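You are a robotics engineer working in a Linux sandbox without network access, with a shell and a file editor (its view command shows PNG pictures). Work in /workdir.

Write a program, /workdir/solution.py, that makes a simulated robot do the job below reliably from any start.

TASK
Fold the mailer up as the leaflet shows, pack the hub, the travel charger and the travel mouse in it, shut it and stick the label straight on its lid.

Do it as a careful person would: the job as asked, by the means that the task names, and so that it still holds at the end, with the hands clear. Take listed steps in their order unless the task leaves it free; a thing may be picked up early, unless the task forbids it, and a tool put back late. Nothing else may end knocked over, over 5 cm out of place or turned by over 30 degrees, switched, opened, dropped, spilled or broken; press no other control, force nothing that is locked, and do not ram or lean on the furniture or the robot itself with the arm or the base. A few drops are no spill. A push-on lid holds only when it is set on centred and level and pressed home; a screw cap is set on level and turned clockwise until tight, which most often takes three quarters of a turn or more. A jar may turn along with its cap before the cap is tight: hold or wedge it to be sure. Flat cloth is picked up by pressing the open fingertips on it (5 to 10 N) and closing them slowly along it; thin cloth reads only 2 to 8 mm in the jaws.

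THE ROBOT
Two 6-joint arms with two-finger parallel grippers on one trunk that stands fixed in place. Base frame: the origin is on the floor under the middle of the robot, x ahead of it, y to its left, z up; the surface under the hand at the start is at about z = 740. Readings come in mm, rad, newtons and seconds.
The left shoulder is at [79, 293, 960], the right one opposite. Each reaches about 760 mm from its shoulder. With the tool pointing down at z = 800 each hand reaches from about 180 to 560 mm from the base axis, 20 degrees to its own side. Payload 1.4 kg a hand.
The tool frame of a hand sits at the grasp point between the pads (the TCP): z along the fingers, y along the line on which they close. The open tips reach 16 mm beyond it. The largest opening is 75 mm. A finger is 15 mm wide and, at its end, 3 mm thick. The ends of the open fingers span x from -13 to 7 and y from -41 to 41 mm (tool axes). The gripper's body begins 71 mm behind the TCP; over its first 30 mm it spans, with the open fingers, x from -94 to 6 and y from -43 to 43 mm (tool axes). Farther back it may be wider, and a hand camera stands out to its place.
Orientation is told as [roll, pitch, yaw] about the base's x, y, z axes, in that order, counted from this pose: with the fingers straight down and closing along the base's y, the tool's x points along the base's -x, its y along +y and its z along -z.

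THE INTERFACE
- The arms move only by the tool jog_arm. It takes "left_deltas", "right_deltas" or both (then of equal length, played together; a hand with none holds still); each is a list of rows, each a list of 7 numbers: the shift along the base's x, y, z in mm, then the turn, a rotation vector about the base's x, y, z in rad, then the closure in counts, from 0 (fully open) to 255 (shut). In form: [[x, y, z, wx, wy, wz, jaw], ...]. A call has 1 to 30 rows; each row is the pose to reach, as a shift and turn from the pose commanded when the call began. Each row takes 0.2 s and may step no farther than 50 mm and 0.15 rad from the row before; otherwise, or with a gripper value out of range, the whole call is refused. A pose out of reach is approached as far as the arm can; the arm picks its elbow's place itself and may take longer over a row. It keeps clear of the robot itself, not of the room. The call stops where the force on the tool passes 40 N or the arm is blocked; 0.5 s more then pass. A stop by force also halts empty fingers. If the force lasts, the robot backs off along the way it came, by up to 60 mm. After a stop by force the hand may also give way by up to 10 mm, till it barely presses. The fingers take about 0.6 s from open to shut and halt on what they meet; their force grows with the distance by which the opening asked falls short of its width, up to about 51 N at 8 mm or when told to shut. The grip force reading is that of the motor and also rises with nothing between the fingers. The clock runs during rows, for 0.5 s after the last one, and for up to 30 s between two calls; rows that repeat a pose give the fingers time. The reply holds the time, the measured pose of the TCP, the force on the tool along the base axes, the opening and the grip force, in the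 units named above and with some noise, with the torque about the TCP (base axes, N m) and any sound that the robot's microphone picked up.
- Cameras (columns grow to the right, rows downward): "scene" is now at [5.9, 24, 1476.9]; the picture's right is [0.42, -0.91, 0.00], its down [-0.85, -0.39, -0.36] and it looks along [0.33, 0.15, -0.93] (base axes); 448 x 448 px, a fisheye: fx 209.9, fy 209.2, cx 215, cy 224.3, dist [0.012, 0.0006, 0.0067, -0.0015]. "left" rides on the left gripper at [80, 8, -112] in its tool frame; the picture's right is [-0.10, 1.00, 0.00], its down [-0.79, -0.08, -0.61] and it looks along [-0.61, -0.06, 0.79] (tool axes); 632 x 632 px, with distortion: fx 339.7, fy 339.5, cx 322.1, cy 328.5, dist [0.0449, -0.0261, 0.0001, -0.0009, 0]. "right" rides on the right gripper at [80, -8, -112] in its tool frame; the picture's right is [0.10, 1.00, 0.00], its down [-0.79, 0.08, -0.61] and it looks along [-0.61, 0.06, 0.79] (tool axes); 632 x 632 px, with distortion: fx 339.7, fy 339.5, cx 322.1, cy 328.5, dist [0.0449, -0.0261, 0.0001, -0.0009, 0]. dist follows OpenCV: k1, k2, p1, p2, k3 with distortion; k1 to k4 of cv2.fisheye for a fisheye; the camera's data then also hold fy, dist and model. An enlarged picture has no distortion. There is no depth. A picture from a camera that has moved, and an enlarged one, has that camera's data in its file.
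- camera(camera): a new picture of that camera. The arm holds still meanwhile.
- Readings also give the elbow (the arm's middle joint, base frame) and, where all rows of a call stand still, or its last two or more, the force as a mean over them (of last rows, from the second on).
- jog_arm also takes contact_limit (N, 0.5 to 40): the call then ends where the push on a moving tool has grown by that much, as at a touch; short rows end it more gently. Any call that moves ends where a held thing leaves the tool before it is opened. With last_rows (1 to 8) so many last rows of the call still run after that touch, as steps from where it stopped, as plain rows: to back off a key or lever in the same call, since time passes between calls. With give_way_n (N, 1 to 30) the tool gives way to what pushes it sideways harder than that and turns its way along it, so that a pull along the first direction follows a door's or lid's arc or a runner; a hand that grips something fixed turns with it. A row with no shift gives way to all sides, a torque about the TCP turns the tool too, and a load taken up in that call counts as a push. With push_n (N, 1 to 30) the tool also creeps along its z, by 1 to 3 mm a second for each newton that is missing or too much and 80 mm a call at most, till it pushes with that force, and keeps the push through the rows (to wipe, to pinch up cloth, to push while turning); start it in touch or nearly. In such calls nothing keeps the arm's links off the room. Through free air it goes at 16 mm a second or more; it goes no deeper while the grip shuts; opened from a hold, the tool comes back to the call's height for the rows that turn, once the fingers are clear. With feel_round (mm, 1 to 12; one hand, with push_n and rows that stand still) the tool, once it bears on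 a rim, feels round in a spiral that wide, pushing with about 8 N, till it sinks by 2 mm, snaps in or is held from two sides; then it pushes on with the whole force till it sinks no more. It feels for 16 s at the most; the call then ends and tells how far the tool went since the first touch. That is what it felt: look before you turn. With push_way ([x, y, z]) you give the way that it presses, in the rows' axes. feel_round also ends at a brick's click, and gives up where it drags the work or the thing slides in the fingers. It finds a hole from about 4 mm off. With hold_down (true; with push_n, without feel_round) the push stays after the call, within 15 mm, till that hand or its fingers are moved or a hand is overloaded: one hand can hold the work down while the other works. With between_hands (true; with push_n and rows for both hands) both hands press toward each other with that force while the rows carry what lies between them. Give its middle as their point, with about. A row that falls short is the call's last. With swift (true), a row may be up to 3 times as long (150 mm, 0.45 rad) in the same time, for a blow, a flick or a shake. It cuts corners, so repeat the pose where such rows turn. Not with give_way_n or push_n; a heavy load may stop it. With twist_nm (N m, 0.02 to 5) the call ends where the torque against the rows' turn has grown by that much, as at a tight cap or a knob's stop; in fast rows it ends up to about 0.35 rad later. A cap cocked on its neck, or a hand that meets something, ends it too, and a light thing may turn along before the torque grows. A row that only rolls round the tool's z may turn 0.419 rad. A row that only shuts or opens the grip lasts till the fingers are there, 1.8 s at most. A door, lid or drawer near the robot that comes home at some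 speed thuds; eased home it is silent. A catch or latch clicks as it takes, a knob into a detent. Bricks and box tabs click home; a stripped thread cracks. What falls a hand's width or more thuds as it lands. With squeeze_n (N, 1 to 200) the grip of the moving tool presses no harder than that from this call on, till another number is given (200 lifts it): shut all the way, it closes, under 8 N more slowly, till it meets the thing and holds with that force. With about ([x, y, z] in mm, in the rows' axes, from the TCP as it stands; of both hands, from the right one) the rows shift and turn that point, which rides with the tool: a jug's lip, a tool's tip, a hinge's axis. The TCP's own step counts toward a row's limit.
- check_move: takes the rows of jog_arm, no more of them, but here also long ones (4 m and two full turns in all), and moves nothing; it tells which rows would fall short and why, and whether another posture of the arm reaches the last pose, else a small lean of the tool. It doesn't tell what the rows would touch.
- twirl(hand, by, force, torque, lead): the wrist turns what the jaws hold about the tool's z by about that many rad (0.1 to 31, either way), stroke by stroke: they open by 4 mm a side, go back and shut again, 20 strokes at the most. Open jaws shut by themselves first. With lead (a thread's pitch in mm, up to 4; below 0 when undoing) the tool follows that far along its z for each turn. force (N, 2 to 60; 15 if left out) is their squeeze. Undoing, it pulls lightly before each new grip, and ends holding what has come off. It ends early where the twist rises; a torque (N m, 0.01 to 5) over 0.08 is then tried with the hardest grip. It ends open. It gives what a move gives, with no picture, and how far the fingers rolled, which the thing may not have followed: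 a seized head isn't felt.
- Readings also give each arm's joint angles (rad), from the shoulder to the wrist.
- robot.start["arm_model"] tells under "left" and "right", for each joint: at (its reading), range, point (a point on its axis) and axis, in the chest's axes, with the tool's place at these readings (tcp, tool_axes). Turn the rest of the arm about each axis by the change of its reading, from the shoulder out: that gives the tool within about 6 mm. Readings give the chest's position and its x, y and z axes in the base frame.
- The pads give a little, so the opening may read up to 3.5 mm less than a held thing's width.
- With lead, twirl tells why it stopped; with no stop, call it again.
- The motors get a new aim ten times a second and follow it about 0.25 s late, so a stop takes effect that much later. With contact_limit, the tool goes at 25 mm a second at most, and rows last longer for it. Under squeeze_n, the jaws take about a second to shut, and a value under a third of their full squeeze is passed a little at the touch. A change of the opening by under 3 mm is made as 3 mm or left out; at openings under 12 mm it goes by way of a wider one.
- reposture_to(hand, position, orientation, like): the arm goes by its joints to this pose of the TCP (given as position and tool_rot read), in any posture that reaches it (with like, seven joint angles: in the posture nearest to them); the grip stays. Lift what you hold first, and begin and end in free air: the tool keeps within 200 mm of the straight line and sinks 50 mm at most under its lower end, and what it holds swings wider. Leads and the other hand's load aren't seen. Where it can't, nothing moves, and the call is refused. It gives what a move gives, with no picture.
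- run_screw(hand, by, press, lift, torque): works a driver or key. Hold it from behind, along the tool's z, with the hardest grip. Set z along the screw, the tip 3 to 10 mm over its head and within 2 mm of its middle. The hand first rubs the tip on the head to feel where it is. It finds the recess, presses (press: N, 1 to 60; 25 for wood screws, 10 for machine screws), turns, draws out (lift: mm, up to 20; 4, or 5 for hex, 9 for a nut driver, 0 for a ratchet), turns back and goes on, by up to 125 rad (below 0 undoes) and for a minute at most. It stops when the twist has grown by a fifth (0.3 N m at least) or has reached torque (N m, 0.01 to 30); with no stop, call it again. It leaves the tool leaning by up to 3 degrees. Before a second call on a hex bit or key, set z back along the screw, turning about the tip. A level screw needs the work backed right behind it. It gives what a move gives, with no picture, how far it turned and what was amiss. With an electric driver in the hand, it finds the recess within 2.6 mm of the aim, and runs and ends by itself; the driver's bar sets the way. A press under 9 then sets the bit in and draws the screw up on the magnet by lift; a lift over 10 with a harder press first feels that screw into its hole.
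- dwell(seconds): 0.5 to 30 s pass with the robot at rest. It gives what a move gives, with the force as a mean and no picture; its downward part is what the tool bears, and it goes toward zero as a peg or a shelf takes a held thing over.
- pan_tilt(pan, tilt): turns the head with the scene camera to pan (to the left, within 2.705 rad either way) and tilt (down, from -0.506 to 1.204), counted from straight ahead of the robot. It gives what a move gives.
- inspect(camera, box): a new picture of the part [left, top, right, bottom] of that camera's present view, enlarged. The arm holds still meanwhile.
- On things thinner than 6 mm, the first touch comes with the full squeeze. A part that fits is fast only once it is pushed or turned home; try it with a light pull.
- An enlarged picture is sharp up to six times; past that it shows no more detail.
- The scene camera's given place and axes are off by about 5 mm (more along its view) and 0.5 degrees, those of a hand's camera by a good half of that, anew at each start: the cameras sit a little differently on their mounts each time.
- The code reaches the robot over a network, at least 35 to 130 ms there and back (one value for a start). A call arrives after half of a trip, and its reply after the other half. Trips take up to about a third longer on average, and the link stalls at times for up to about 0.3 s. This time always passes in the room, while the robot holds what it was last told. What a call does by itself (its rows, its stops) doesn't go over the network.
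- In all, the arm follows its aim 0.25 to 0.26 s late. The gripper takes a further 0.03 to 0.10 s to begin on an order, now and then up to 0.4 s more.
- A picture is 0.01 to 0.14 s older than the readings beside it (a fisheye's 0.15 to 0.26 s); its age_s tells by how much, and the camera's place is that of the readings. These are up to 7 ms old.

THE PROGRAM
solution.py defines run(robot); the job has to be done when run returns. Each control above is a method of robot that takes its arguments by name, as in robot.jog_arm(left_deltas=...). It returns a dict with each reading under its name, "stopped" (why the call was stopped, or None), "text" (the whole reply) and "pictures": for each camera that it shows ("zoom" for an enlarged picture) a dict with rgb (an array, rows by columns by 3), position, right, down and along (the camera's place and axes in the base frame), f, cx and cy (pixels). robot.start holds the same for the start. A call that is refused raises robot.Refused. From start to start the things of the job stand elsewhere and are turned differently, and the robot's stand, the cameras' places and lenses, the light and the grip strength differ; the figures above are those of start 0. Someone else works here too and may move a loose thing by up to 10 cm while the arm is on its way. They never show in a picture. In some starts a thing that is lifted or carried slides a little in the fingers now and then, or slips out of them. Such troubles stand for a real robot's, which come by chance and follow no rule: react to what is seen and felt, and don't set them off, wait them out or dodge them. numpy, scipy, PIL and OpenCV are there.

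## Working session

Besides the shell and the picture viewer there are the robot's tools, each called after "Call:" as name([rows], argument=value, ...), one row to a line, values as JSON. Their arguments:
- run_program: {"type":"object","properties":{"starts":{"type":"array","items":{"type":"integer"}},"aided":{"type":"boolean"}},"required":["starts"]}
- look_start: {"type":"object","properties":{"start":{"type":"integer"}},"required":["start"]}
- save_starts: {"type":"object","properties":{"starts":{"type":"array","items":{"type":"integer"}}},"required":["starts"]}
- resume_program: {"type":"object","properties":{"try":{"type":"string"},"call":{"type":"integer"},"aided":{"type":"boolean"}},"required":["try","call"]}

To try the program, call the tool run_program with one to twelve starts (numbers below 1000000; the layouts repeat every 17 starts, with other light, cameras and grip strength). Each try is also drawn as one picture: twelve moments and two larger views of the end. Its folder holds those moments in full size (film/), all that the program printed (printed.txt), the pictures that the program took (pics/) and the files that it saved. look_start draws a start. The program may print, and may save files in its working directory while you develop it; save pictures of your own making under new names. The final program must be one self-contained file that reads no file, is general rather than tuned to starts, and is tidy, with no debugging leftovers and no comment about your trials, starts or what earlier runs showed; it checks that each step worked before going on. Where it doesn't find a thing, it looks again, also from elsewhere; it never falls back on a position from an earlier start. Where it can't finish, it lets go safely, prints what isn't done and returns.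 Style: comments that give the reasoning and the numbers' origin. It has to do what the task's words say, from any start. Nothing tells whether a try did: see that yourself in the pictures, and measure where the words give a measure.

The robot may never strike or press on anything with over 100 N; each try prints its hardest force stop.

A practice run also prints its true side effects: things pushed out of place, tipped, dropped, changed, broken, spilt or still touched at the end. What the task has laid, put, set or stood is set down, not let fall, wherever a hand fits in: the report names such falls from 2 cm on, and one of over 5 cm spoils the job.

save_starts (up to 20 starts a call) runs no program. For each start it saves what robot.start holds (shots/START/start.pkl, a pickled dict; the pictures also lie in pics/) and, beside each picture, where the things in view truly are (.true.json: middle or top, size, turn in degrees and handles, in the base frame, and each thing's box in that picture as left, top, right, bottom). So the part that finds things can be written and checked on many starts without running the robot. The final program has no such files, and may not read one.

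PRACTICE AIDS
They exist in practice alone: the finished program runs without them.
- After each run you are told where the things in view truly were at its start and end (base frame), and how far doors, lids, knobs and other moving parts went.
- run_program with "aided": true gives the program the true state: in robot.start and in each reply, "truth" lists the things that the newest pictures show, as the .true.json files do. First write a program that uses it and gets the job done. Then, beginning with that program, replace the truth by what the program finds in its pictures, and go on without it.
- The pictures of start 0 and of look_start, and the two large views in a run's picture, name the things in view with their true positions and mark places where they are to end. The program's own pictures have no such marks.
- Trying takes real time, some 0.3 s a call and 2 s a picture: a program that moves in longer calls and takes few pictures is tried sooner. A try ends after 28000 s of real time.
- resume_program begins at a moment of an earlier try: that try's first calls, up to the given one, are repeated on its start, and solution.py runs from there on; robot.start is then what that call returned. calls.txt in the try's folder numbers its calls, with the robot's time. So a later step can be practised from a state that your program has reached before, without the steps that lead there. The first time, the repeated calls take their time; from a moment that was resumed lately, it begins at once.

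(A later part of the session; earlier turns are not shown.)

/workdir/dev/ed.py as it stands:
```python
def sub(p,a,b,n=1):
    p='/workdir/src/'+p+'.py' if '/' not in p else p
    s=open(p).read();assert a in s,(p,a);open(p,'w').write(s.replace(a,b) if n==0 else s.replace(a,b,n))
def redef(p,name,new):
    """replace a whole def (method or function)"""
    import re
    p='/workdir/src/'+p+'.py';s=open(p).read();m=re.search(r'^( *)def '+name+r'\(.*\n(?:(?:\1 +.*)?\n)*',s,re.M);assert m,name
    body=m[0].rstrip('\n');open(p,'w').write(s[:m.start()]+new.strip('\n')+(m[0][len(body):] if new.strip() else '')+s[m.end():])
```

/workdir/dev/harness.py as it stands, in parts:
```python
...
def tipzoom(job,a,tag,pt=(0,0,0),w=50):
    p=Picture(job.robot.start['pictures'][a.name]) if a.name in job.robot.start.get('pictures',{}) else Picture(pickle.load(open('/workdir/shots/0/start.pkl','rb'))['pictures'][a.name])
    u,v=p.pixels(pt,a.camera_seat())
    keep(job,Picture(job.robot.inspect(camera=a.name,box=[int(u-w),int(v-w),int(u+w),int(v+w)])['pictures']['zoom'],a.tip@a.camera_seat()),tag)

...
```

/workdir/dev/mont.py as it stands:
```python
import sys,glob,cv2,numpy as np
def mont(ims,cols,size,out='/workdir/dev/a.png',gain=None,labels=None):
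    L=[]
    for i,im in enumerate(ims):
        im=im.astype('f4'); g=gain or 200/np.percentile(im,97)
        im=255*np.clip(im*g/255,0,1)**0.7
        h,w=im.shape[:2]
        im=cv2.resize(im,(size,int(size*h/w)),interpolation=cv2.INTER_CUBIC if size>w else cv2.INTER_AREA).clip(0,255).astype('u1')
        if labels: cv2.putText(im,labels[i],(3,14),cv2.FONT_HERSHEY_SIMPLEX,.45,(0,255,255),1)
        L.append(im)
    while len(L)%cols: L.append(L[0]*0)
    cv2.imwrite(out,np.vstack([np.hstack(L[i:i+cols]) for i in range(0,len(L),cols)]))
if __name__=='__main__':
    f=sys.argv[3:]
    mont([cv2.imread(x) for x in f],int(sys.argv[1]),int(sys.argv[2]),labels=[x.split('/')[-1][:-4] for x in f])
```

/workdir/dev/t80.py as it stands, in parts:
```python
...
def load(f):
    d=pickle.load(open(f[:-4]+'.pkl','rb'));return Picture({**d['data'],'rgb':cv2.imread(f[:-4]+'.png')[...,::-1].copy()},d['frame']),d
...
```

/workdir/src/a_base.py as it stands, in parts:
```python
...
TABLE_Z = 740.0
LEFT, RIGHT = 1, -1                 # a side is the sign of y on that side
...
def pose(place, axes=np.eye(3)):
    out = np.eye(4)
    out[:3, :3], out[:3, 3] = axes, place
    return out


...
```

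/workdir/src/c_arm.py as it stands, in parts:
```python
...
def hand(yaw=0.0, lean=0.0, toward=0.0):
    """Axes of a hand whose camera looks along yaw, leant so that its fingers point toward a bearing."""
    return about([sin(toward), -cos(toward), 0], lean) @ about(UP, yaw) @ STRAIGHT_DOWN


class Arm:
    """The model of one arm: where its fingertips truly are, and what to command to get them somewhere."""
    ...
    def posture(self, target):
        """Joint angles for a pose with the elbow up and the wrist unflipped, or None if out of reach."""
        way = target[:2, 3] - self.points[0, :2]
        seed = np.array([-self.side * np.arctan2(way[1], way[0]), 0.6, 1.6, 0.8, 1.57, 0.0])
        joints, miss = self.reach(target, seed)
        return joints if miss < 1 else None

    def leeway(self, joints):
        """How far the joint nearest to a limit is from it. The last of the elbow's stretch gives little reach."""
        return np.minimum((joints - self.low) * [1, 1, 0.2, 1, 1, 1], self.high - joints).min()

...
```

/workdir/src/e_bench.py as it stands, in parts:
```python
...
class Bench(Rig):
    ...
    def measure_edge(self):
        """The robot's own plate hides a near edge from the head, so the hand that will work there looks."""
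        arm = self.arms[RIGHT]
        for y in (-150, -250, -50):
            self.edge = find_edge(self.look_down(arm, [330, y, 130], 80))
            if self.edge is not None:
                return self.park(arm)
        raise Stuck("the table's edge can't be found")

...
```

View /workdir/dev/a.png

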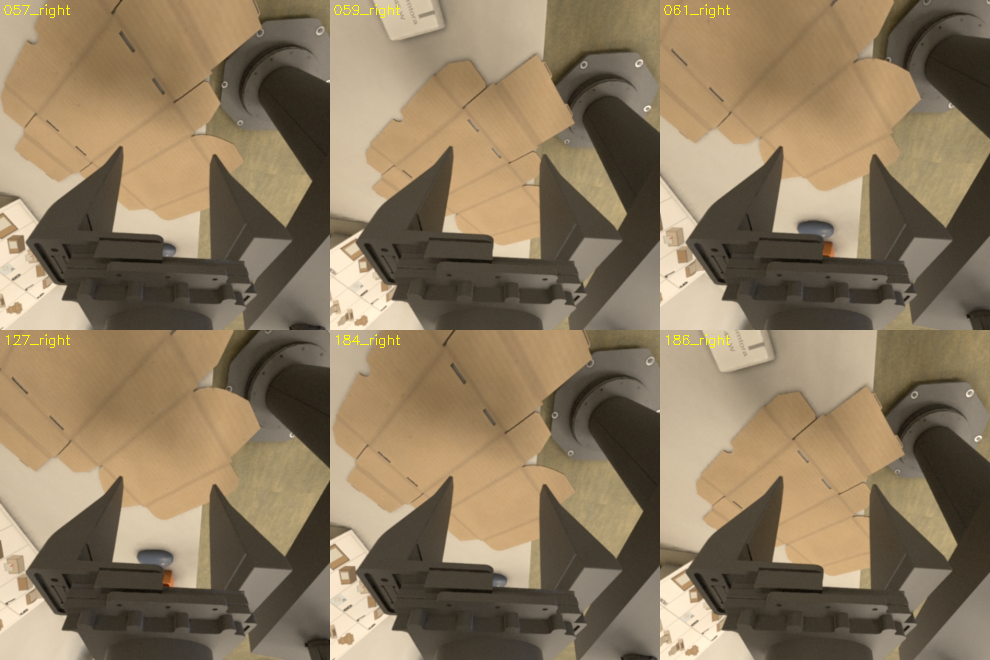

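```bash
cd /workdir && python - <<'EOF'
import sys;sys.path.insert(0,'dev')
from ed import *
sub('e_bench','''        for y in (-150, -250, -50):
''','''        for y in (-150, -280, -400, -30):       # an overhanging blank can hide 450 mm of it
''')
from harness import *
st=pickle.load(open('shots/0/start.pkl','rb'));a=Arm(st,RIGHT)
for y in (-150,-280,-400,-30):
    q=a.posture(pose([330,y,TABLE_Z+130],hand(80,10)));print(y,np.round(q,2).tolist(),a.leeway(q))
EOF
sed -n 1,99p src/h_label.py; ls runs/139_start202/pics | grep png | tail -42 | tr '\n' ' '
```

```text
-150 [0.67, 0.18, 2.01, 0.8, 1.68, -0.74] 0.3219779575418639
-280 [0.25, -0.04, 2.26, 0.75, 1.61, -1.15] 0.37112636274925814
-400 [-0.23, -0.05, 2.26, 0.75, 1.53, -1.62] 0.3723665509527105
-30 [0.91, 0.49, 1.58, 0.95, 1.71, -0.5] 0.23520089533027574


# ---------------------------------------------------------------- the label
# Its frame lies under its middle, with x from its free lip toward the feeder's back.

LABEL_X = 45.5                      # half of its length along x
LIP = -15.0                         # from here forward it stands out from the feeder, and here it bends
FLAP = LABEL_X - LIP                # the part beyond that line
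CORNER = 41.0                       # from its middle to the fingers, which then lie just within its side
FEEDER_Z = 75.0                     # its height on the feeder
LABEL_Y = -21.0                     # the leaflet draws it this far right of the lid's middle
# A way to hold the lip: the corner (the fingers' slanting edges point away from the label), the turn of
# the hand within the plane of its pads, the lean of that plane from upright, and how far the
# fingertips are from the line on which the label bends.
Grip = namedtuple("Grip", "corner skew lean short")
LEANS = (55, 50, 45, 40)            # a flatter hand bends the lip less, but takes more room before the robot
SKEWS = range(-30, 46, 15)
LABEL_GRIPS = sorted((Grip(corner, skew, lean, 15.0) for corner in SIDES for skew in SKEWS for lean in LEANS),
                     key=lambda grip: 10 * (grip.corner != LEFT) + abs(grip.skew) - 4 * grip.lean)
LABEL_STATIONS = np.mgrid[355:416:20, -50:71:40, 0:46:15].reshape(3, -1).T.astype(float)


def pinch(grip, x, y, z, roll=0.0, opening=0.0):
    """The pose, in the label's frame, of a hand whose lower fingertip is at a place; y counts toward its corner."""
    axes = about([1, 0, 0], grip.corner * roll) @ about([0, -1, 0], grip.lean) @ hand(90 * grip.corner, grip.skew, 90)
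    return pose(np.array([x, grip.corner * y, z]) + opening / 2 * np.array([cos(grip.lean), 0, sin(grip.lean)]), axes)


def outline_in(picture, brown, plane, places, rim, out):
    """Of places (x, y, turn) in a plane, the one at which a rim best has paper within it and card outside.

    Returns it with a score that is 1 where that is so all along the rim."""
    def card(step):
        points = placed(places, rim + step * out)
        return np.nan_to_num(picture.sample(brown, carry(plane, np.dstack([points, 0 * points[..., 0]])))).mean(1)
    scores = (card(1) + card(3) - card(-1) - card(-3)) / 4
    return places[scores.argmax()], scores.max()


class Labeller(Shutter):
    """Step 8 of the leaflet."""

    def peel(self, grip):
        """Lift the lip's corner with the lower finger, pinch it, and peel the label off from that corner."""
        arm = self.arms[RIGHT]

        def at(x, y, z, roll=0.0, opening=0.0):
            return on_table(*self.things["label"]) @ pinch(grip, x, y, FEEDER_Z + z, roll, opening)
        self.travel({arm: (at(-70, CORNER, 50, 0, 26), FULL_OPENING)})
        self.move(arm, [at(-65, CORNER, 25, 0, 26)] * 2)
        self.expect(self.sight(arm, "label"), "the label isn't where it was")
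        self.move(arm, [at(-65, CORNER, 25, 0, 26), at(-62, CORNER, -9, 0, 26)], 100, opening=26)
        self.settle(arm)
        self.move(arm, [at(-38, CORNER, -9, 0, 26), at(-33, CORNER, 2, 0, 20), at(-28, CORNER, 8, 0, 6)], 40,
                  opening=[26, 20, 6])
        x, z = LIP - grip.short * sin(grip.lean), grip.short * cos(grip.lean)
        # Jaws that shut hard at once jerk the paper taut; jaws that stay loose let the peeling turn it.
        self.move(arm, [at(x, CORNER, z)] * 2, opening=0, squeeze_n=7)
        self.move(arm, [arm.aim] * 5, squeeze_n=30)
        trace(self, "pinched", arm)
        # The corner rises on an arc toward the opposite one, so that the glue lets go bit by bit.
        self.move(arm, [at(x + ahead, y, z + up, roll) for up, ahead, y, roll in [
            (8, 2, 41, 5), (18, 5, 38, 10), (30, 8, 32, 14), (42, 10, 24, 17), (56, 12, 15, 17), (75, 12, 5, 12),
            (100, 10, 0, 0)]], 40)
        trace(self, "peeled", arm)

    def over_lid(self, grip, slope, height=0.0):
        """The pose of the hand for which a label that slopes so has its far edge a height over its place on the lid."""
        x, z = -FLAP * cos(slope) - grip.short * sin(grip.lean), FLAP * sin(slope) + grip.short * cos(grip.lean)
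        return self.box @ pose([LABEL_X, LABEL_Y, LID_Z + height]) @ pinch(grip, x, CORNER, z)

    def slip(self, grip, slope):
        """How far the label that hangs 20 mm over the lid has slid out of the jaws, and turned in them; None if unseen.

        The other hand's camera faces it squarely, so that its sagging doesn't show as either."""
        picture, brown = self.view_box(self.arms[LEFT])
        plane = self.box @ pose([LABEL_X, LABEL_Y, LID_Z + 20], about([0, 1, 0], slope))
        places, edge = np.mgrid[-24:24:0.5, :1, -20:20:0.5].reshape(3, -1).T, np.outer(np.arange(-36, 37, 3), [0, 1])
        (out, _, turned), score = outline_in(picture, brown, plane, places, edge, np.array([1, 0]))
        trace(self, "slip", picture, out, turned, score)
        return (out - grip.corner * CORNER * sin(turned), turned) if score > 0.5 else None

    def lay(self, grip):
        """Lay the label down. It sticks where it first touches, so it is set straight while it still hangs free."""
        arm, slope = self.arms[RIGHT], 102 - grip.lean      # it sags by 12 degrees from the plane of the pads
        self.travel({arm: (self.over_lid(grip, slope, 70), 0)})
        self.stroke(self.arms[LEFT], [((75, 30, 135), mirrored(LEFT, 130, 25, 115))], 150)
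        for _ in range(4):
            self.move(arm, [self.over_lid(grip, slope, 20)], 60)
            self.settle(arm)
            slip = self.slip(grip, slope)
            # Paper reads 0.2 to 0.4 mm in the jaws.
            self.expect(slip or arm.gap > 0.1, "the label hasn't come off its feeder")
            out, turned = slip or (0, 0)
            grip = grip._replace(short=grip.short + out, skew=grip.skew - turned)
            if abs(out) < 3 and abs(turned) < 2:
                break
        if grip.corner == LEFT:         # held by that corner, it turns by 2 degrees as it comes down
            grip = grip._replace(skew=grip.skew - 2)
605_zoom.png 609_left.png 616_zoom.png 627_zoom.png 628_zoom.png 633_zoom.png 637_zoom.png 640_zoom.png 654_zoom.png 660_zoom.png 679_zoom.png 680_zoom.png 698_zoom.png 702_left.png 704_zoom.png 705_zoom.png 707_zoom.png 708_zoom.png 709_zoom.png 710_zoom.png 711_zoom.png 712_zoom.png 713_zoom.png 714_zoom.png 723_right.png 741_left.png 747_zoom.png 749_zoom.png 750_zoom.png 752_zoom.png 753_zoom.png 754_zoom.png 755_zoom.png 756_zoom.png 757_zoom.png 758_zoom.png 759_zoom.png 768_right.png 782_left.png 787_left.png 814_zoom.png 815_zoom.png 
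```

```bash
cd /workdir/runs/139_start202/pics && python /workdir/dev/mont.py 3 330 714_zoom.png 723_right.png 741_left.png 759_zoom.png 768_right.png 815_zoom.png
```

```text
(no output)
```

View /workdir/dev/a.png

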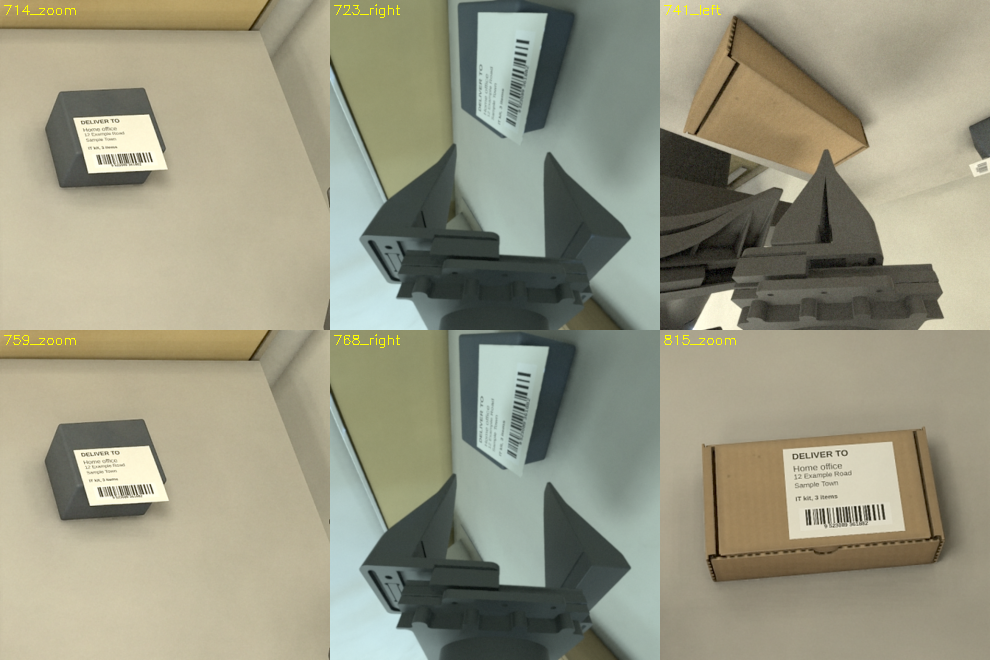

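```bash
cd /workdir && python dev/build.py && cp solution.py old/solution_ctx21b.py && cp -r src old/src_ctx21b && diff old/solution_ctx21a.py solution.py
```

```text
/workdir/solution.py 2525 lines; 0 long; unused: ['run']
844a845,847
>     # A bluish sheen can turn the upright lid grey, but leaves it darker than the table, and more red than green.
>     light, _, red = cv2.split(cv2.GaussianBlur(image, (0, 0), 1.0))
>     share = np.where(light < -0.2, np.maximum(share, np.minimum(red / CARD_TINT[1], 0.4)), share)
1013c1016
<         for y in (-150, -250, -50):
---
>         for y in (-150, -280, -400, -30):       # an overhanging blank can hide 450 mm of it
```

Call:
run_program(starts=[205,231,211,212,213,215,216,217,218,219,220,221])

```text
start 205: the program ran to its end; ended at 1098 s after 646 calls; force stops 0; side effects: none; picture: runs/141_start205/film.png
truly, at the start (base frame, mm): mailer middle [419.0, 37.0, 741.0], turned -91.0 degrees; hub middle [558.0, 264.0, 748.0], turned -106.0 degrees; mailer inside top [423.0, 37.0, 743.0], turned -91.0 degrees; travel charger middle [346.0, -249.0, 751.0], turned -26.0 degrees; travel mouse middle [473.0, 427.0, 752.0], turned -119.0 degrees; label middle [657.0, -173.0, 815.0], turned -52.0 degrees; mailer left front ear middle [337.0, 163.0, 741.0], turned to -0.0 degrees (shut 90.0, open 0.0); mailer left wall top middle [421.0, 201.0, 741.0], turned to 0.0 degrees (shut 90.0, open 0.0); mailer left inner wall middle [422.0, 232.0, 741.0], turned to 0.0 degrees (shut 90.0, open 0.0); mailer left outer wall middle [421.0, 169.0, 741.0], turned to -0.0 degrees (shut 90.0, open 0.0); mailer right front ear middle [333.0, -86.0, 741.0], turned to -0.0 degrees (shut 90.0, open 0.0);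 mailer right outer wall middle [417.0, -95.0, 741.0], turned to -0.0 degrees (shut 90.0, open 0.0); mailer right wall top middle [416.0, -127.0, 741.0], turned to 0.0 degrees (shut 90.0, open 0.0); mailer right inner wall middle [416.0, -158.0, 741.0], turned to 0.0 degrees (shut 90.0, open 0.0); mailer front wall middle [334.0, 38.0, 741.0], turned to 0.0 degrees (shut 90.0, open 0.0); mailer left back ear middle [504.0, 161.0, 741.0], turned to 0.0 degrees (shut 90.0, open 0.0)
truly, at the end (base frame, mm): mailer middle [359.0, -4.0, 741.0], turned -89.0 degrees; travel charger middle [347.0, -48.0, 754.0], turned -89.0 degrees; label middle [359.0, -27.0, 801.0], turned -90.0 degrees; orange clip caddy middle [340.0, 450.0, 759.0], turned -84.0 degrees; mailer left wall top middle [358.0, 96.0, 799.0], turned to 81.4 degrees (shut 90.0, open 0.0); mailer right wall top middle [361.0, -105.0, 799.0], turned to 80.2 degrees (shut 90.0, open 0.0); mailer right front ear middle [329.0, -105.0, 769.0], turned to 89.5 degrees (shut 90.0, open 0.0); mailer left front ear middle [326.0, 95.0, 769.0], turned to 89.5 degrees (shut 90.0, open 0.0); mailer left outer wall middle [358.0, 99.0, 770.0], turned to 89.6 degrees (shut 90.0, open 0.0); mailer right outer wall middle [361.0, -108.0, 770.0], turned to 89.6 degrees (shut 90.0, open 0.0); mailer right lid wing middle [360.0, -96.0, 778.0], turned to 90.1 degrees (shut 90.0, open 0.0); mailer left inner wall middle [358.0, 92.0, 772.0], turned to 97.8 degrees (shut 90.0, open 0.0); mailer right inner wall middle [361.0, -101.0, 772.0], turned to 98.9 degrees (shut 90.0, open 0.0); mailer left lid wing middle [357.0, 86.0, 778.0], turned to 93.3 degrees (shut 90.0, open 0.0); mailer left back ear middle [389.0, 96.0,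 768.0], turned to 89.5 degrees (shut 90.0, open 0.0)
truly, parts that move: mailer left front ear turns from 90 (shut) to 0 (open) degrees: -0 at the start, -41.4 to 155.4 on the way, 89.5 at the end; mailer left wall top turns from 90 (shut) to 0 (open) degrees: 0 at the start, -0.1 to 99.3 on the way, 81.4 at the end; mailer left inner wall turns from 90 (shut) to 0 (open) degrees: 0 at the start, 0 to 107.8 on the way, 97.8 at the end; mailer left outer wall turns from 90 (shut) to 0 (open) degrees: -0 at the start, -0 to 90.5 on the way, 89.6 at the end; mailer right front ear turns from 90 (shut) to 0 (open) degrees: -0 at the start, -19.1 to 150.9 on the way, 89.5 at the end; mailer right outer wall turns from 90 (shut) to 0 (open) degrees: -0 at the start, -0 to 90.4 on the way, 89.6 at the end; mailer right wall top turns from 90 (shut) to 0 (open) degrees: 0 at the start, -0.2 to 99.1 on the way, 80.2 at the end; mailer right inner wall turns from 90 (shut) to 0 (open) degrees: 0 at the start, 0 to 104.8 on the way, 98.9 at the end
The mailer is folded, packed, shut and labelled.

start 231: the program ran to its end; ended at 979 s after 613 calls; force stops 0; side effects: none; picture: runs/141_start231/film.png
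truly, at the start (base frame, mm): mailer middle [463.0, -139.0, 741.0], turned 34.0 degrees; hub middle [600.0, 290.0, 748.0], turned -77.0 degrees; mailer inside top [461.0, -135.0, 743.0], turned 34.0 degrees; travel charger middle [447.0, -354.0, 751.0], turned 97.0 degrees; travel mouse middle [408.0, 263.0, 752.0], turned 101.0 degrees; label middle [676.0, -366.0, 815.0], turned -73.0 degrees; mailer tuck flap middle [324.0, 67.0, 741.0], turned to -0.0 degrees (shut 90.0, open 0.0); mailer left lid wing middle [275.0, -61.0, 741.0], turned to 0.0 degrees (shut 90.0, open 0.0); mailer lid middle [369.0, 1.0, 741.0], turned to -0.0 degrees (shut 90.0, open 0.0); mailer back wall middle [416.0, -68.0, 741.0], turned to -0.0 degrees (shut 90.0, open 0.0); mailer right lid wing middle [462.0, 65.0, 741.0], turned to 0.0 degrees (shut 90.0, open 0.0); mailer left back ear middle [313.0, -139.0, 741.0], turned to 0.0 degrees (shut 90.0, open 0.0); mailer right back ear middle [520.0, 0.0, 741.0], turned to 0.0 degrees (shut 90.0, open 0.0); mailer left inner wall middle [301.0, -248.0, 741.0], turned to 0.0 degrees (shut 90.0, open 0.0); mailer left outer wall middle [354.0, -213.0, 741.0], turned to -0.0 degrees (shut 90.0, open 0.0); mailer left wall top middle [327.0, -230.0, 741.0], turned to -0.0 degrees (shut 90.0, open 0.0)
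truly, at the end (base frame, mm): mailer middle [374.0, -36.0, 741.0], turned -89.0 degrees; travel charger middle [363.0, -84.0, 754.0], turned 91.0 degrees; label middle [373.0, -57.0, 801.0], turned -90.0 degrees; orange clip caddy middle [390.0, 350.0, 759.0], turned -84.0 degrees; mailer right wall top middle [376.0, -137.0, 799.0], turned to 80.1 degrees (shut 90.0, open 0.0); mailer right front ear middle [343.0, -137.0, 769.0], turned to 89.5 degrees (shut 90.0, open 0.0); mailer right outer wall middle [376.0, -140.0, 770.0], turned to 89.6 degrees (shut 90.0, open 0.0); mailer right lid wing middle [374.0, -128.0, 778.0], turned to 90.1 degrees (shut 90.0, open 0.0); mailer right inner wall middle [375.0, -133.0, 772.0], turned to 99.1 degrees (shut 90.0, open 0.0); mailer left wall top middle [372.0, 64.0, 799.0], turned to 80.2 degrees (shut 90.0, open 0.0); mailer left front ear middle [340.0, 63.0, 769.0], turned to 89.5 degrees (shut 90.0, open 0.0)
truly, parts that move: mailer tuck flap turns from 90 (shut) to 0 (open) degrees: -0 at the start, -0.6 to 113.9 on the way, 91.7 at the end; mailer left lid wing turns from 90 (shut) to 0 (open) degrees: 0 at the start, -6.4 to 155.4 on the way, 92.1 at the end; mailer lid turns from 90 (shut) to 0 (open) degrees: -0 at the start, -25.1 to 88.4 on the way, 87.9 at the end; mailer back wall turns from 90 (shut) to 0 (open) degrees: -0 at the start, -1.5 to 91.4 on the way, 91.3 at the end; mailer right lid wing turns from 90 (shut) to 0 (open) degrees: 0 at the start, -2.1 to 154.9 on the way, 90.1 at the end; mailer left back ear turns from 90 (shut) to 0 (open) degrees: 0 at the start, -5.3 to 148.5 on the way, 89.5 at the end; mailer right back ear turns from 90 (shut) to 0 (open) degrees: 0 at the start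, -1.2 to 149 on the way, 89.5 at the end; mailer left inner wall turns from 90 (shut) to 0 (open) degrees: 0 at the start, 0 to 112.3 on the way, 98.9 at the end
The mailer is folded, packed, shut and labelled.

start 211: the program ran to its end; ended at 932 s after 536 calls; force stops 0; side effects: none; picture: runs/141_start211/film.png
truly, at the start (base frame, mm): mailer middle [358.0, -92.0, 741.0], turned -104.0 degrees; hub middle [520.0, 311.0, 748.0], turned -163.0 degrees; mailer inside top [362.0, -93.0, 743.0], turned -104.0 degrees; travel charger middle [306.0, -412.0, 751.0], turned -144.0 degrees; travel mouse middle [523.0, 188.0, 752.0], turned -72.0 degrees; label middle [630.0, -369.0, 815.0], turned -87.0 degrees; mailer left front ear middle [307.0, 50.0, 741.0], turned to -0.0 degrees (shut 90.0, open 0.0); mailer left wall top middle [398.0, 67.0, 741.0], turned to 0.0 degrees (shut 90.0, open 0.0); mailer left inner wall middle [406.0, 98.0, 741.0], turned to 0.0 degrees (shut 90.0, open 0.0); mailer left outer wall middle [390.0, 36.0, 741.0], turned to -0.0 degrees (shut 90.0, open 0.0); mailer right front ear middle [247.0, -192.0, 741.0], turned to -0.0 degrees (shut 90.0, open 0.0); mailer right outer wall middle [326.0, -220.0, 741.0], turned to -0.0 degrees (shut 90.0, open 0.0); mailer front wall middle [276.0, -71.0, 741.0], turned to 0.0 degrees (shut 90.0, open 0.0); mailer left back ear middle [470.0, 9.0, 741.0], turned to 0.0 degrees (shut 90.0, open 0.0); mailer right wall top middle [318.0, -250.0, 741.0], turned to 0.0 degrees (shut 90.0, open 0.0); orange clip caddy middle [340.0, 300.0, 759.0], turned -84.0 degrees
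truly, at the end (base frame, mm): mailer middle [361.0, -14.0, 741.0], turned -90.0 degrees; travel charger middle [350.0, -59.0, 754.0], turned -90.0 degrees; label middle [362.0, -35.0, 801.0], turned -91.0 degrees; orange clip caddy middle [340.0, 300.0, 759.0], turned -84.0 degrees; mailer right wall top middle [362.0, -114.0, 799.0], turned to 80.0 degrees (shut 90.0, open 0.0); mailer right front ear middle [330.0, -114.0, 769.0], turned to 89.5 degrees (shut 90.0, open 0.0); mailer right outer wall middle [362.0, -117.0, 770.0], turned to 89.6 degrees (shut 90.0, open 0.0); mailer right lid wing middle [361.0, -106.0, 778.0], turned to 90.0 degrees (shut 90.0, open 0.0); mailer right inner wall middle [362.0, -110.0, 772.0], turned to 99.2 degrees (shut 90.0, open 0.0); mailer left wall top middle [361.0, 86.0, 799.0], turned to 80.1 degrees (shut 90.0, open 0.0); mailer left front ear middle [329.0, 86.0, 769.0], turned to 89.5 degrees (shut 90.0, open 0.0); mailer left outer wall middle [361.0, 90.0, 770.0], turned to 89.6 degrees (shut 90.0, open 0.0); mailer left lid wing middle [360.0, 78.0, 778.0], turned to 90.6 degrees (shut 90.0, open 0.0); mailer left inner wall middle [361.0, 83.0, 772.0], turned to 99.1 degrees (shut 90.0, open 0.0); mailer left back ear middle [392.0, 86.0, 768.0], turned to 89.5 degrees (shut 90.0, open 0.0)
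truly, parts that move: mailer left front ear turns from 90 (shut) to 0 (open) degrees: -0 at the start, -15.4 to 156.3 on the way, 89.5 at the end; mailer left wall top turns from 90 (shut) to 0 (open) degrees: 0 at the start, -0.2 to 98.5 on the way, 80.1 at the end; mailer left inner wall turns from 90 (shut) to 0 (open) degrees: 0 at the start, 0 to 108.9 on the way, 99.1 at the end; mailer left outer wall turns from 90 (shut) to 0 (open) degrees: -0 at the start, -0.1 to 90.4 on the way, 89.6 at the end; mailer right front ear turns from 90 (shut) to 0 (open) degrees: -0 at the start, -33.6 to 149 on the way, 89.5 at the end; mailer right outer wall turns from 90 (shut) to 0 (open) degrees: -0 at the start, -0.4 to 90.5 on the way, 89.6 at the end; mailer front wall turns from 90 (shut) to 0 (open) degrees: 0 at the start, -1.7 to 149.9 on the way, 89.1 at the end; mailer left back ear turns from 90 (shut) to 0 (open) degrees: 0 at the start, -5.1 to 145.7 on the way, 89.5 at the end
The mailer is folded, packed, shut and labelled.

start 212: the program ran to its end; ended at 1101 s after 726 calls; force stops 0; side effects: none; picture: runs/141_start212/film.png
truly, at the start (base frame, mm): mailer middle [412.0, -159.0, 741.0], turned 19.0 degrees; hub middle [399.0, 338.0, 748.0], turned -67.0 degrees; mailer inside top [410.0, -156.0, 743.0], turned 19.0 degrees; travel charger middle [299.0, -445.0, 751.0], turned -27.0 degrees; travel mouse middle [463.0, 470.0, 752.0], turned 97.0 degrees; label middle [388.0, -397.0, 815.0], turned -81.0 degrees; orange clip caddy middle [290.0, 350.0, 759.0], turned -84.0 degrees; mailer left front ear middle [321.0, -279.0, 741.0], turned to -0.0 degrees (shut 90.0, open 0.0); mailer left outer wall middle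 [287.0, -203.0, 741.0], turned to -0.0 degrees (shut 90.0, open 0.0); mailer left wall top middle [257.0, -213.0, 741.0], turned to 0.0 degrees (shut 90.0, open 0.0); mailer front wall middle [439.0, -239.0, 741.0], turned to 0.0 degrees (shut 90.0, open 0.0); mailer left inner wall middle [227.0, -223.0, 741.0], turned to 0.0 degrees (shut 90.0, open 0.0); label feeder middle [425.0, -391.0, 777.0], turned -81.0 degrees; mailer left back ear middle [266.0, -121.0, 741.0], turned to 0.0 degrees (shut 90.0, open 0.0); mailer back wall middle [384.0, -79.0, 741.0], turned to -0.0 degrees (shut 90.0, open 0.0); mailer right front ear middle [557.0, -198.0, 741.0], turned to -0.0 degrees (shut 90.0, open 0.0)
truly, at the end (base frame, mm): mailer middle [369.0, -5.0, 741.0], turned -76.0 degrees; label middle [374.0, -26.0, 801.0], turned -77.0 degrees; orange clip caddy middle [290.0, 350.0, 759.0], turned -84.0 degrees; label feeder middle [414.0, -384.0, 777.0], turned -90.0 degrees; mailer left wall top middle [345.0, 92.0, 799.0], turned to 81.2 degrees (shut 90.0, open 0.0); mailer right wall top middle [393.0, -103.0, 799.0], turned to 80.9 degrees (shut 90.0, open 0.0); mailer right front ear middle [361.0, -110.0, 769.0], turned to 89.5 degrees (shut 90.0, open 0.0); mailer left outer wall middle [344.0, 95.0, 770.0], turned to 89.6 degrees (shut 90.0, open 0.0); mailer left front ear middle [314.0, 84.0, 769.0], turned to 89.5 degrees (shut 90.0, open 0.0); mailer left inner wall middle [346.0, 88.0, 772.0], turned to 98.0 degrees (shut 90.0, open 0.0); mailer left lid wing middle [346.0, 83.0, 778.0], turned to 93.2 degrees (shut 90.0, open 0.0); mailer left back ear middle [375.0, 99.0, 768.0], turned to 89.5 degrees (shut 90.0, open 0.0); mailer right outer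 wall middle [393.0, -106.0, 770.0], turned to 89.6 degrees (shut 90.0, open 0.0); mailer right lid wing middle [390.0, -95.0, 778.0], turned to 90.1 degrees (shut 90.0, open 0.0); mailer right inner wall middle [392.0, -99.0, 772.0], turned to 98.3 degrees (shut 90.0, open 0.0)
truly, parts that move: mailer left front ear turns from 90 (shut) to 0 (open) degrees: -0 at the start, -16.7 to 156.2 on the way, 89.5 at the end; mailer left outer wall turns from 90 (shut) to 0 (open) degrees: -0 at the start, -0.1 to 90.4 on the way, 89.6 at the end; mailer left wall top turns from 90 (shut) to 0 (open) degrees: 0 at the start, -0.2 to 98.4 on the way, 81.2 at the end; mailer front wall turns from 90 (shut) to 0 (open) degrees: 0 at the start, -0.8 to 150.5 on the way, 89.1 at the end; mailer left inner wall turns from 90 (shut) to 0 (open) degrees: 0 at the start, 0 to 103.7 on the way, 98 at the end; mailer left back ear turns from 90 (shut) to 0 (open) degrees: 0 at the start, -4.9 to 147.3 on the way, 89.5 at the end; mailer back wall turns from 90 (shut) to 0 (open) degrees: -0 at the start, -2 to 91.4 on the way, 91.3 at the end; mailer right front ear turns from 90 (shut) to 0 (open) degrees: -0 at the start, -36.1 to 147.4 on the way, 89.5 at the end
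The mailer is folded, packed, shut and labelled.

start 213: the program ran to its end; ended at 960 s after 600 calls; force stops 0; side effects: none; picture: runs/141_start213/film.png
truly, at the start (base frame, mm): mailer middle [388.0, -196.0, 741.0], turned -109.0 degrees; hub middle [471.0, 413.0, 748.0], turned -112.0 degrees; mailer inside top [392.0, -197.0, 743.0], turned -109.0 degrees; travel charger middle [336.0, -501.0, 751.0], turned -22.0 degrees; travel mouse middle [318.0, 129.0, 752.0], turned 85.0 degrees; label middle [508.0, -458.0, 815.0], turned -121.0 degrees; mailer right front ear middle [268.0, -286.0, 741.0], turned to -0.0 degrees (shut 90.0, open 0.0); mailer front wall middle [308.0, -168.0, 741.0], turned to 0.0 degrees (shut 90.0, open 0.0); mailer right outer wall middle [344.0, -320.0, 741.0], turned to -0.0 degrees (shut 90.0, open 0.0); mailer left front ear middle [350.0, -50.0, 741.0], turned to -0.0 degrees (shut 90.0, open 0.0); mailer right wall top middle [334.0, -350.0, 741.0], turned to 0.0 degrees (shut 90.0, open 0.0); mailer right inner wall middle [324.0, -380.0, 741.0], turned to 0.0 degrees (shut 90.0, open 0.0); mailer right back ear middle [426.0, -341.0, 741.0], turned to 0.0 degrees (shut 90.0, open 0.0); mailer back wall middle [468.0, -224.0, 741.0], turned to -0.0 degrees (shut 90.0, open 0.0); mailer left outer wall middle [431.0, -71.0, 741.0], turned to -0.0 degrees (shut 90.0, open 0.0); mailer left wall top middle [442.0, -41.0, 741.0], turned to 0.0 degrees (shut 90.0, open 0.0)
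truly, at the end (base frame, mm): mailer middle [358.0, -15.0, 741.0], turned -90.0 degrees; travel charger middle [346.0, -60.0, 754.0], turned 89.0 degrees; label middle [357.0, -38.0, 801.0], turned -90.0 degrees; orange clip caddy middle [290.0, 300.0, 759.0], turned -84.0 degrees; label feeder middle [526.0, -479.0, 777.0], turned -113.0 degrees; mailer right wall top middle [358.0, -115.0, 799.0], turned to 79.9 degrees (shut 90.0, open 0.0); mailer right front ear middle [326.0, -116.0, 769.0], turned to 89.5 degrees (shut 90.0, open 0.0); mailer right outer wall middle [358.0, -119.0, 770.0], turned to 89.6 degrees (shut 90.0, open 0.0); mailer right lid wing middle [357.0, -108.0, 778.0], turned to 88.9 degrees (shut 90.0, open 0.0); mailer right inner wall middle [358.0, -112.0, 772.0], turned to 99.2 degrees (shut 90.0, open 0.0); mailer left wall top middle [357.0, 85.0, 799.0], turned to 81.5 degrees (shut 90.0, open 0.0); mailer left front ear middle [325.0, 85.0, 769.0], turned to 89.5 degrees (shut 90.0, open 0.0); mailer left outer wall middle [357.0, 88.0, 770.0], turned to 89.6 degrees (shut 90.0, open 0.0); mailer left inner wall middle [357.0, 81.0, 771.0], turned to 97.7 degrees (shut 90.0, open 0.0); mailer left lid wing middle [356.0, 75.0, 779.0], turned to 95.2 degrees (shut 90.0, open 0.0); mailer left back ear middle [388.0, 85.0, 768.0], turned to 89.5 degrees (shut 90.0, open 0.0)
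truly, parts that move: mailer right front ear turns from 90 (shut) to 0 (open) degrees: -0 at the start, -34.3 to 147.6 on the way, 89.5 at the end; mailer front wall turns from 90 (shut) to 0 (open) degrees: 0 at the start, -1.1 to 150 on the way, 89.1 at the end; mailer right outer wall turns from 90 (shut) to 0 (open) degrees: -0 at the start, -0.1 to 90.5 on the way, 89.6 at the end; mailer left front ear turns from 90 (shut) to 0 (open) degrees: -0 at the start, -15.7 to 152.7 on the way, 89.5 at the end; mailer right wall top turns from 90 (shut) to 0 (open) degrees: 0 at the start, -0.2 to 98.4 on the way, 79.9 at the end; mailer right inner wall turns from 90 (shut) to 0 (open) degrees: 0 at the start, 0 to 112.2 on the way, 99.2 at the end; mailer right back ear turns from 90 (shut) to 0 (open) degrees: 0 at the start, -1 to 146.1 on the way, 89.5 at the end; mailer back wall turns from 90 (shut) to 0 (open) degrees: -0 at the start, -1.9 to 91.4 on the way, 91.3 at the end
The mailer is folded, packed, shut and labelled.

start 215: the program ran to its end; ended at 243 s after 298 calls; force stops 0; side effects: none; picture: runs/141_start215/film.png
truly, at the start (base frame, mm): mailer middle [438.0, -112.0, 741.0], turned -58.0 degrees; hub middle [386.0, 141.0, 748.0], turned 24.0 degrees; mailer inside top [442.0, -109.0, 743.0], turned -58.0 degrees; travel charger middle [312.0, -460.0, 751.0], turned -16.0 degrees; travel mouse middle [544.0, 191.0, 752.0], turned -13.0 degrees; label middle [460.0, -405.0, 815.0], turned -118.0 degrees; mailer left front ear middle [301.0, -51.0, 741.0], turned to -0.0 degrees (shut 90.0, open 0.0); mailer front wall middle [367.0, -157.0, 741.0], turned to 0.0 degrees (shut 90.0, open 0.0); mailer left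 inner wall middle [334.0, 54.0, 741.0], turned to 0.0 degrees (shut 90.0, open 0.0); mailer left wall top middle [351.0, 27.0, 741.0], turned to 0.0 degrees (shut 90.0, open 0.0); mailer left outer wall middle [368.0, 0.0, 741.0], turned to -0.0 degrees (shut 90.0, open 0.0); mailer right front ear middle [434.0, -262.0, 741.0], turned to -0.0 degrees (shut 90.0, open 0.0); mailer left back ear middle [443.0, 39.0, 741.0], turned to 0.0 degrees (shut 90.0, open 0.0); mailer right outer wall middle [509.0, -223.0, 741.0], turned to -0.0 degrees (shut 90.0, open 0.0); mailer right wall top middle [526.0, -250.0, 741.0], turned to 0.0 degrees (shut 90.0, open 0.0); mailer right inner wall middle [542.0, -277.0, 741.0], turned to 0.0 degrees (shut 90.0, open 0.0)
truly, at the end (base frame, mm): mailer middle [438.0, -112.0, 741.0], turned -58.0 degrees; hub middle [386.0, 141.0, 748.0], turned 24.0 degrees; mailer inside top [442.0, -109.0, 743.0], turned -58.0 degrees; travel charger middle [312.0, -460.0, 751.0], turned -16.0 degrees; travel mouse middle [600.0, 174.0, 752.0], turned -13.0 degrees; label middle [460.0, -405.0, 815.0], turned -118.0 degrees; orange clip caddy middle [340.0, 300.0, 759.0], turned -84.0 degrees; label feeder middle [493.0, -423.0, 777.0], turned -118.0 degrees; mailer right front ear middle [434.0, -262.0, 741.0], turned to -0.0 degrees (shut 90.0, open 0.0); mailer front wall middle [367.0, -157.0, 741.0], turned to 0.0 degrees (shut 90.0, open 0.0); mailer right wall top middle [526.0, -250.0, 741.0], turned to 0.0 degrees (shut 90.0, open 0.0); mailer right outer wall middle [509.0, -223.0, 741.0], turned to -0.0 degrees (shut 90.0, open 0.0); mailer right inner wall middle [542.0, -277.0, 741.0], turned to 0.0 degrees (shut 90.0, open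 0.0)
truly, parts that move: mailer left front ear turns from 90 (shut) to 0 (open) degrees: -0 at the start, -0 to -0 on the way, -0 at the end; mailer front wall turns from 90 (shut) to 0 (open) degrees: 0 at the start, 0 to 0 on the way, 0 at the end; mailer left inner wall turns from 90 (shut) to 0 (open) degrees: 0 at the start, 0 to 0 on the way, 0 at the end; mailer left wall top turns from 90 (shut) to 0 (open) degrees: 0 at the start, 0 to 0 on the way, 0 at the end; mailer left outer wall turns from 90 (shut) to 0 (open) degrees: -0 at the start, -0 to -0 on the way, -0 at the end; mailer right front ear turns from 90 (shut) to 0 (open) degrees: -0 at the start, -0 to -0 on the way, -0 at the end; mailer left back ear turns from 90 (shut) to 0 (open) degrees: 0 at the start, 0 to 0 on the way, 0 at the end; mailer right outer wall turns from 90 (shut) to 0 (open) degrees: -0 at the start, -0 to -0 on the way, -0 at the end
Trying again, as the travel mouse is out of reach.
Trying again, as the travel mouse is out of reach.
Trying again, as the travel mouse is out of reach.
Stopped, as the travel mouse is out of reach. Not done: making room, opening the blank, the front and back walls, the first side wall, the second side wall, moving the tray, packing the hub, packing the travel charger, packing the travel mouse, the lid's flaps, shutting the lid, the label.

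start 216: the program ran to its end; ended at 1105 s after 656 calls; force stops 0; side effects: none; picture: runs/141_start216/film.png
truly, at the start (base frame, mm): mailer middle [415.0, -124.0, 741.0], turned -105.0 degrees; hub middle [381.0, 288.0, 748.0], turned -59.0 degrees; mailer inside top [419.0, -125.0, 743.0], turned -105.0 degrees; travel charger middle [250.0, -357.0, 751.0], turned 58.0 degrees; travel mouse middle [288.0, 62.0, 752.0], turned 178.0 degrees; label middle [432.0, -462.0, 815.0], turned -102.0 degrees; mailer right inner wall middle [365.0, -313.0, 741.0], turned to 0.0 degrees (shut 90.0, open 0.0); mailer right wall top middle [373.0, -283.0, 741.0], turned to 0.0 degrees (shut 90.0, open 0.0); mailer right outer wall middle [382.0, -252.0, 741.0], turned to -0.0 degrees (shut 90.0, open 0.0); label feeder middle [469.0, -469.0, 777.0], turned -102.0 degrees; mailer left front ear middle [366.0, 18.0, 741.0], turned to -0.0 degrees (shut 90.0, open 0.0); mailer right front ear middle [303.0, -224.0, 741.0], turned to -0.0 degrees (shut 90.0, open 0.0); mailer right back ear middle [464.0, -267.0, 741.0], turned to 0.0 degrees (shut 90.0, open 0.0); mailer front wall middle [333.0, -103.0, 741.0], turned to 0.0 degrees (shut 90.0, open 0.0); mailer left outer wall middle [449.0, 3.0, 741.0], turned to -0.0 degrees (shut 90.0, open 0.0); mailer left wall top middle [457.0, 34.0, 741.0], turned to 0.0 degrees (shut 90.0, open 0.0)
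truly, at the end (base frame, mm): mailer middle [358.0, -39.0, 741.0], turned -90.0 degrees; travel charger middle [347.0, -81.0, 754.0], turned 90.0 degrees; label middle [359.0, -62.0, 801.0], turned -90.0 degrees; orange clip caddy middle [240.0, 300.0, 759.0], turned -84.0 degrees; label feeder middle [455.0, -468.0, 777.0], turned -97.0 degrees; mailer right wall top middle [359.0, -139.0, 799.0], turned to 80.1 degrees (shut 90.0, open 0.0); mailer right front ear middle [326.0, -139.0, 769.0], turned to 89.5 degrees (shut 90.0, open 0.0); mailer right outer wall middle [359.0, -142.0, 770.0], turned to 89.6 degrees (shut 90.0, open 0.0); mailer right lid wing middle [357.0, -131.0, 778.0], turned to 90.0 degrees (shut 90.0, open 0.0); mailer right inner wall middle [359.0, -135.0, 772.0], turned to 99.1 degrees (shut 90.0, open 0.0); grooved post middle [495.0, 750.0, 876.0], turned -90.0 degrees; mailer left wall top middle [358.0, 61.0, 799.0], turned to 81.0 degrees (shut 90.0, open 0.0)
truly, parts that move: mailer right inner wall turns from 90 (shut) to 0 (open) degrees: 0 at the start, 0 to 114.1 on the way, 99.1 at the end; mailer right wall top turns from 90 (shut) to 0 (open) degrees: 0 at the start, -0.2 to 98.9 on the way, 80.1 at the end; mailer right outer wall turns from 90 (shut) to 0 (open) degrees: -0 at the start, -0.3 to 90.5 on the way, 89.6 at the end; mailer left front ear turns from 90 (shut) to 0 (open) degrees: -0 at the start, -13.2 to 159.3 on the way, 89.5 at the end; mailer right front ear turns from 90 (shut) to 0 (open) degrees: -0 at the start, -29 to 151.4 on the way, 89.5 at the end; mailer right back ear turns from 90 (shut) to 0 (open) degrees: 0 at the start, -1 to 146 on the way, 89.5 at the end; mailer front wall turns from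 90 (shut) to 0 (open) degrees: 0 at the start, -4.2 to 148.7 on the way, 89.1 at the end; mailer left outer wall turns from 90 (shut) to 0 (open) degrees: -0 at the start, -0.2 to 90.5 on the way, 89.6 at the end
The mailer is folded, packed, shut and labelled.

start 217: the program ran to its end; ended at 1053 s after 656 calls; force stops 0; side effects: none; picture: runs/141_start217/film.png
truly, at the start (base frame, mm): mailer middle [428.0, 73.0, 741.0], turned -68.0 degrees; hub middle [637.0, 309.0, 748.0], turned -99.0 degrees; mailer inside top [431.0, 74.0, 743.0], turned -68.0 degrees; travel charger middle [435.0, -226.0, 751.0], turned -64.0 degrees; travel mouse middle [484.0, 335.0, 752.0], turned 107.0 degrees; label middle [588.0, -209.0, 815.0], turned -124.0 degrees; orange clip caddy middle [340.0, 450.0, 759.0], turned -84.0 degrees; mailer left inner wall middle [354.0, 253.0, 741.0], turned to 0.0 degrees (shut 90.0, open 0.0); mailer left wall top middle [366.0, 224.0, 741.0], turned to 0.0 degrees (shut 90.0, open 0.0); mailer left outer wall middle [378.0, 195.0, 741.0], turned to -0.0 degrees (shut 90.0, open 0.0); mailer left front ear middle [303.0, 157.0, 741.0], turned to -0.0 degrees (shut 90.0, open 0.0); mailer left back ear middle [458.0, 220.0, 741.0], turned to 0.0 degrees (shut 90.0, open 0.0); mailer left lid wing middle [542.0, 241.0, 741.0], turned to 0.0 degrees (shut 90.0, open 0.0)
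truly, at the end (base frame, mm): mailer middle [356.0, -7.0, 741.0], turned -89.0 degrees; travel charger middle [345.0, -52.0, 754.0], turned -90.0 degrees; label middle [357.0, -27.0, 801.0], turned -90.0 degrees; orange clip caddy middle [340.0, 450.0, 759.0], turned -84.0 degrees; mailer right wall top middle [357.0, -107.0, 799.0], turned to 81.1 degrees (shut 90.0, open 0.0); mailer right front ear middle [325.0, -108.0, 769.0], turned to 89.5 degrees (shut 90.0, open 0.0); mailer left wall top middle [355.0, 93.0, 799.0], turned to 79.9 degrees (shut 90.0, open 0.0); mailer right outer wall middle [357.0, -111.0, 770.0], turned to 89.6 degrees (shut 90.0, open 0.0); mailer right lid wing middle [356.0, -99.0, 778.0], turned to 90.4 degrees (shut 90.0, open 0.0); mailer right inner wall middle [357.0, -103.0, 772.0], turned to 98.1 degrees (shut 90.0, open 0.0); mailer left front ear middle [323.0, 93.0, 769.0], turned to 89.5 degrees (shut 90.0, open 0.0); mailer left outer wall middle [355.0, 96.0, 770.0], turned to 89.6 degrees (shut 90.0, open 0.0); mailer left lid wing middle [354.0, 85.0, 778.0], turned to 90.6 degrees (shut 90.0, open 0.0); mailer left inner wall middle [355.0, 89.0, 772.0], turned to 99.3 degrees (shut 90.0, open 0.0); mailer left back ear middle [386.0, 93.0, 768.0], turned to 89.5 degrees (shut 90.0, open 0.0)
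truly, parts that move: mailer left inner wall turns from 90 (shut) to 0 (open) degrees: 0 at the start, 0 to 109.3 on the way, 99.3 at the end; mailer left wall top turns from 90 (shut) to 0 (open) degrees: 0 at the start, -0.3 to 99.2 on the way, 79.9 at the end; mailer left outer wall turns from 90 (shut) to 0 (open) degrees: -0 at the start, -0.1 to 90.5 on the way, 89.6 at the end; mailer left front ear turns from 90 (shut) to 0 (open) degrees: -0 at the start, -28.7 to 146.7 on the way, 89.5 at the end; mailer left back ear turns from 90 (shut) to 0 (open) degrees: 0 at the start, -1 to 148.9 on the way, 89.5 at the end; mailer left lid wing turns from 90 (shut) to 0 (open) degrees: 0 at the start, -3.2 to 152.9 on the way, 90.6 at the end; mailer back wall turns from 90 (shut) to 0 (open) degrees: -0 at the start, -0.6 to 91.4 on the way, 91.3 at the end; mailer front wall turns from 90 (shut) to 0 (open) degrees: 0 at the start, -0.3 to 148.6 on the way, 89.1 at the end
The mailer is folded, packed, shut and labelled.

start 218: the program ran to its end; ended at 953 s after 567 calls; force stops 0; side effects: none; picture: runs/141_start218/film.png
truly, at the start (base frame, mm): mailer middle [370.0, -189.0, 741.0], turned -98.0 degrees; hub middle [529.0, 223.0, 748.0], turned -122.0 degrees; mailer inside top [373.0, -190.0, 743.0], turned -98.0 degrees; travel charger middle [465.0, -383.0, 751.0], turned 99.0 degrees; travel mouse middle [532.0, 74.0, 752.0], turned -38.0 degrees; label middle [628.0, -420.0, 815.0], turned -96.0 degrees; orange clip caddy middle [290.0, 250.0, 759.0], turned -84.0 degrees; mailer right front ear middle [269.0, -301.0, 741.0], turned to -0.0 degrees (shut 90.0, open 0.0); mailer right outer wall middle [351.0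, -320.0, 741.0], turned to -0.0 degrees (shut 90.0, open 0.0); mailer front wall middle [286.0, -177.0, 741.0], turned to 0.0 degrees (shut 90.0, open 0.0); mailer right wall top middle [347.0, -351.0, 741.0], turned to 0.0 degrees (shut 90.0, open 0.0); mailer right inner wall middle [343.0, -382.0, 741.0], turned to 0.0 degrees (shut 90.0, open 0.0); mailer right back ear middle [435.0, -324.0, 741.0], turned to 0.0 degrees (shut 90.0, open 0.0); mailer back wall middle [454.0, -201.0, 741.0], turned to -0.0 degrees (shut 90.0, open 0.0); mailer left front ear middle [304.0, -54.0, 741.0], turned to -0.0 degrees (shut 90.0, open 0.0); mailer left outer wall middle [388.0, -58.0, 741.0], turned to -0.0 degrees (shut 90.0, open 0.0)
truly, at the end (base frame, mm): mailer middle [359.0, -17.0, 741.0], turned -84.0 degrees; travel charger middle [351.0, -63.0, 754.0], turned 96.0 degrees; label middle [358.0, -40.0, 801.0], turned -85.0 degrees; orange clip caddy middle [290.0, 250.0, 759.0], turned -84.0 degrees; mailer right wall top middle [368.0, -117.0, 799.0], turned to 79.8 degrees (shut 90.0, open 0.0); mailer right front ear middle [336.0, -120.0, 769.0], turned to 89.5 degrees (shut 90.0, open 0.0); mailer right outer wall middle [369.0, -120.0, 770.0], turned to 89.6 degrees (shut 90.0, open 0.0); grooved post middle [545.0, 700.0, 876.0], turned -90.0 degrees; mailer right lid wing middle [367.0, -109.0, 778.0], turned to 88.9 degrees (shut 90.0, open 0.0); mailer right inner wall middle [368.0, -113.0, 772.0], turned to 99.4 degrees (shut 90.0, open 0.0); mailer left wall top middle [349.0, 82.0, 799.0], turned to 82.9 degrees (shut 90.0, open 0.0); mailer left front ear middle [317.0, 79.0, 769.0], turned to 89.5 degrees (shut 90.0, open 0.0); mailer left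 outer wall middle [349.0, 86.0, 770.0], turned to 89.6 degrees (shut 90.0, open 0.0); mailer left inner wall middle [349.0, 79.0, 771.0], turned to 96.3 degrees (shut 90.0, open 0.0); mailer left lid wing middle [349.0, 73.0, 778.0], turned to 92.1 degrees (shut 90.0, open 0.0); mailer left back ear middle [380.0, 85.0, 768.0], turned to 89.5 degrees (shut 90.0, open 0.0)
truly, parts that move: mailer right front ear turns from 90 (shut) to 0 (open) degrees: -0 at the start, -21.4 to 151.2 on the way, 89.5 at the end; mailer right outer wall turns from 90 (shut) to 0 (open) degrees: -0 at the start, -0.1 to 90.4 on the way, 89.6 at the end; mailer front wall turns from 90 (shut) to 0 (open) degrees: 0 at the start, -0.4 to 153.6 on the way, 89.1 at the end; mailer right wall top turns from 90 (shut) to 0 (open) degrees: 0 at the start, -0.2 to 99 on the way, 79.8 at the end; mailer right inner wall turns from 90 (shut) to 0 (open) degrees: 0 at the start, 0 to 111.9 on the way, 99.4 at the end; mailer right back ear turns from 90 (shut) to 0 (open) degrees: 0 at the start, -5 to 149 on the way, 89.5 at the end; mailer back wall turns from 90 (shut) to 0 (open) degrees: -0 at the start, -0.6 to 91.4 on the way, 91.3 at the end; mailer left front ear turns from 90 (shut) to 0 (open) degrees: -0 at the start, -47 to 153.9 on the way, 89.5 at the end
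The mailer is folded, packed, shut and labelled.

start 219: the program ran to its end; ended at 1076 s after 682 calls; force stops 0; side effects: none; picture: runs/141_start219/film.png
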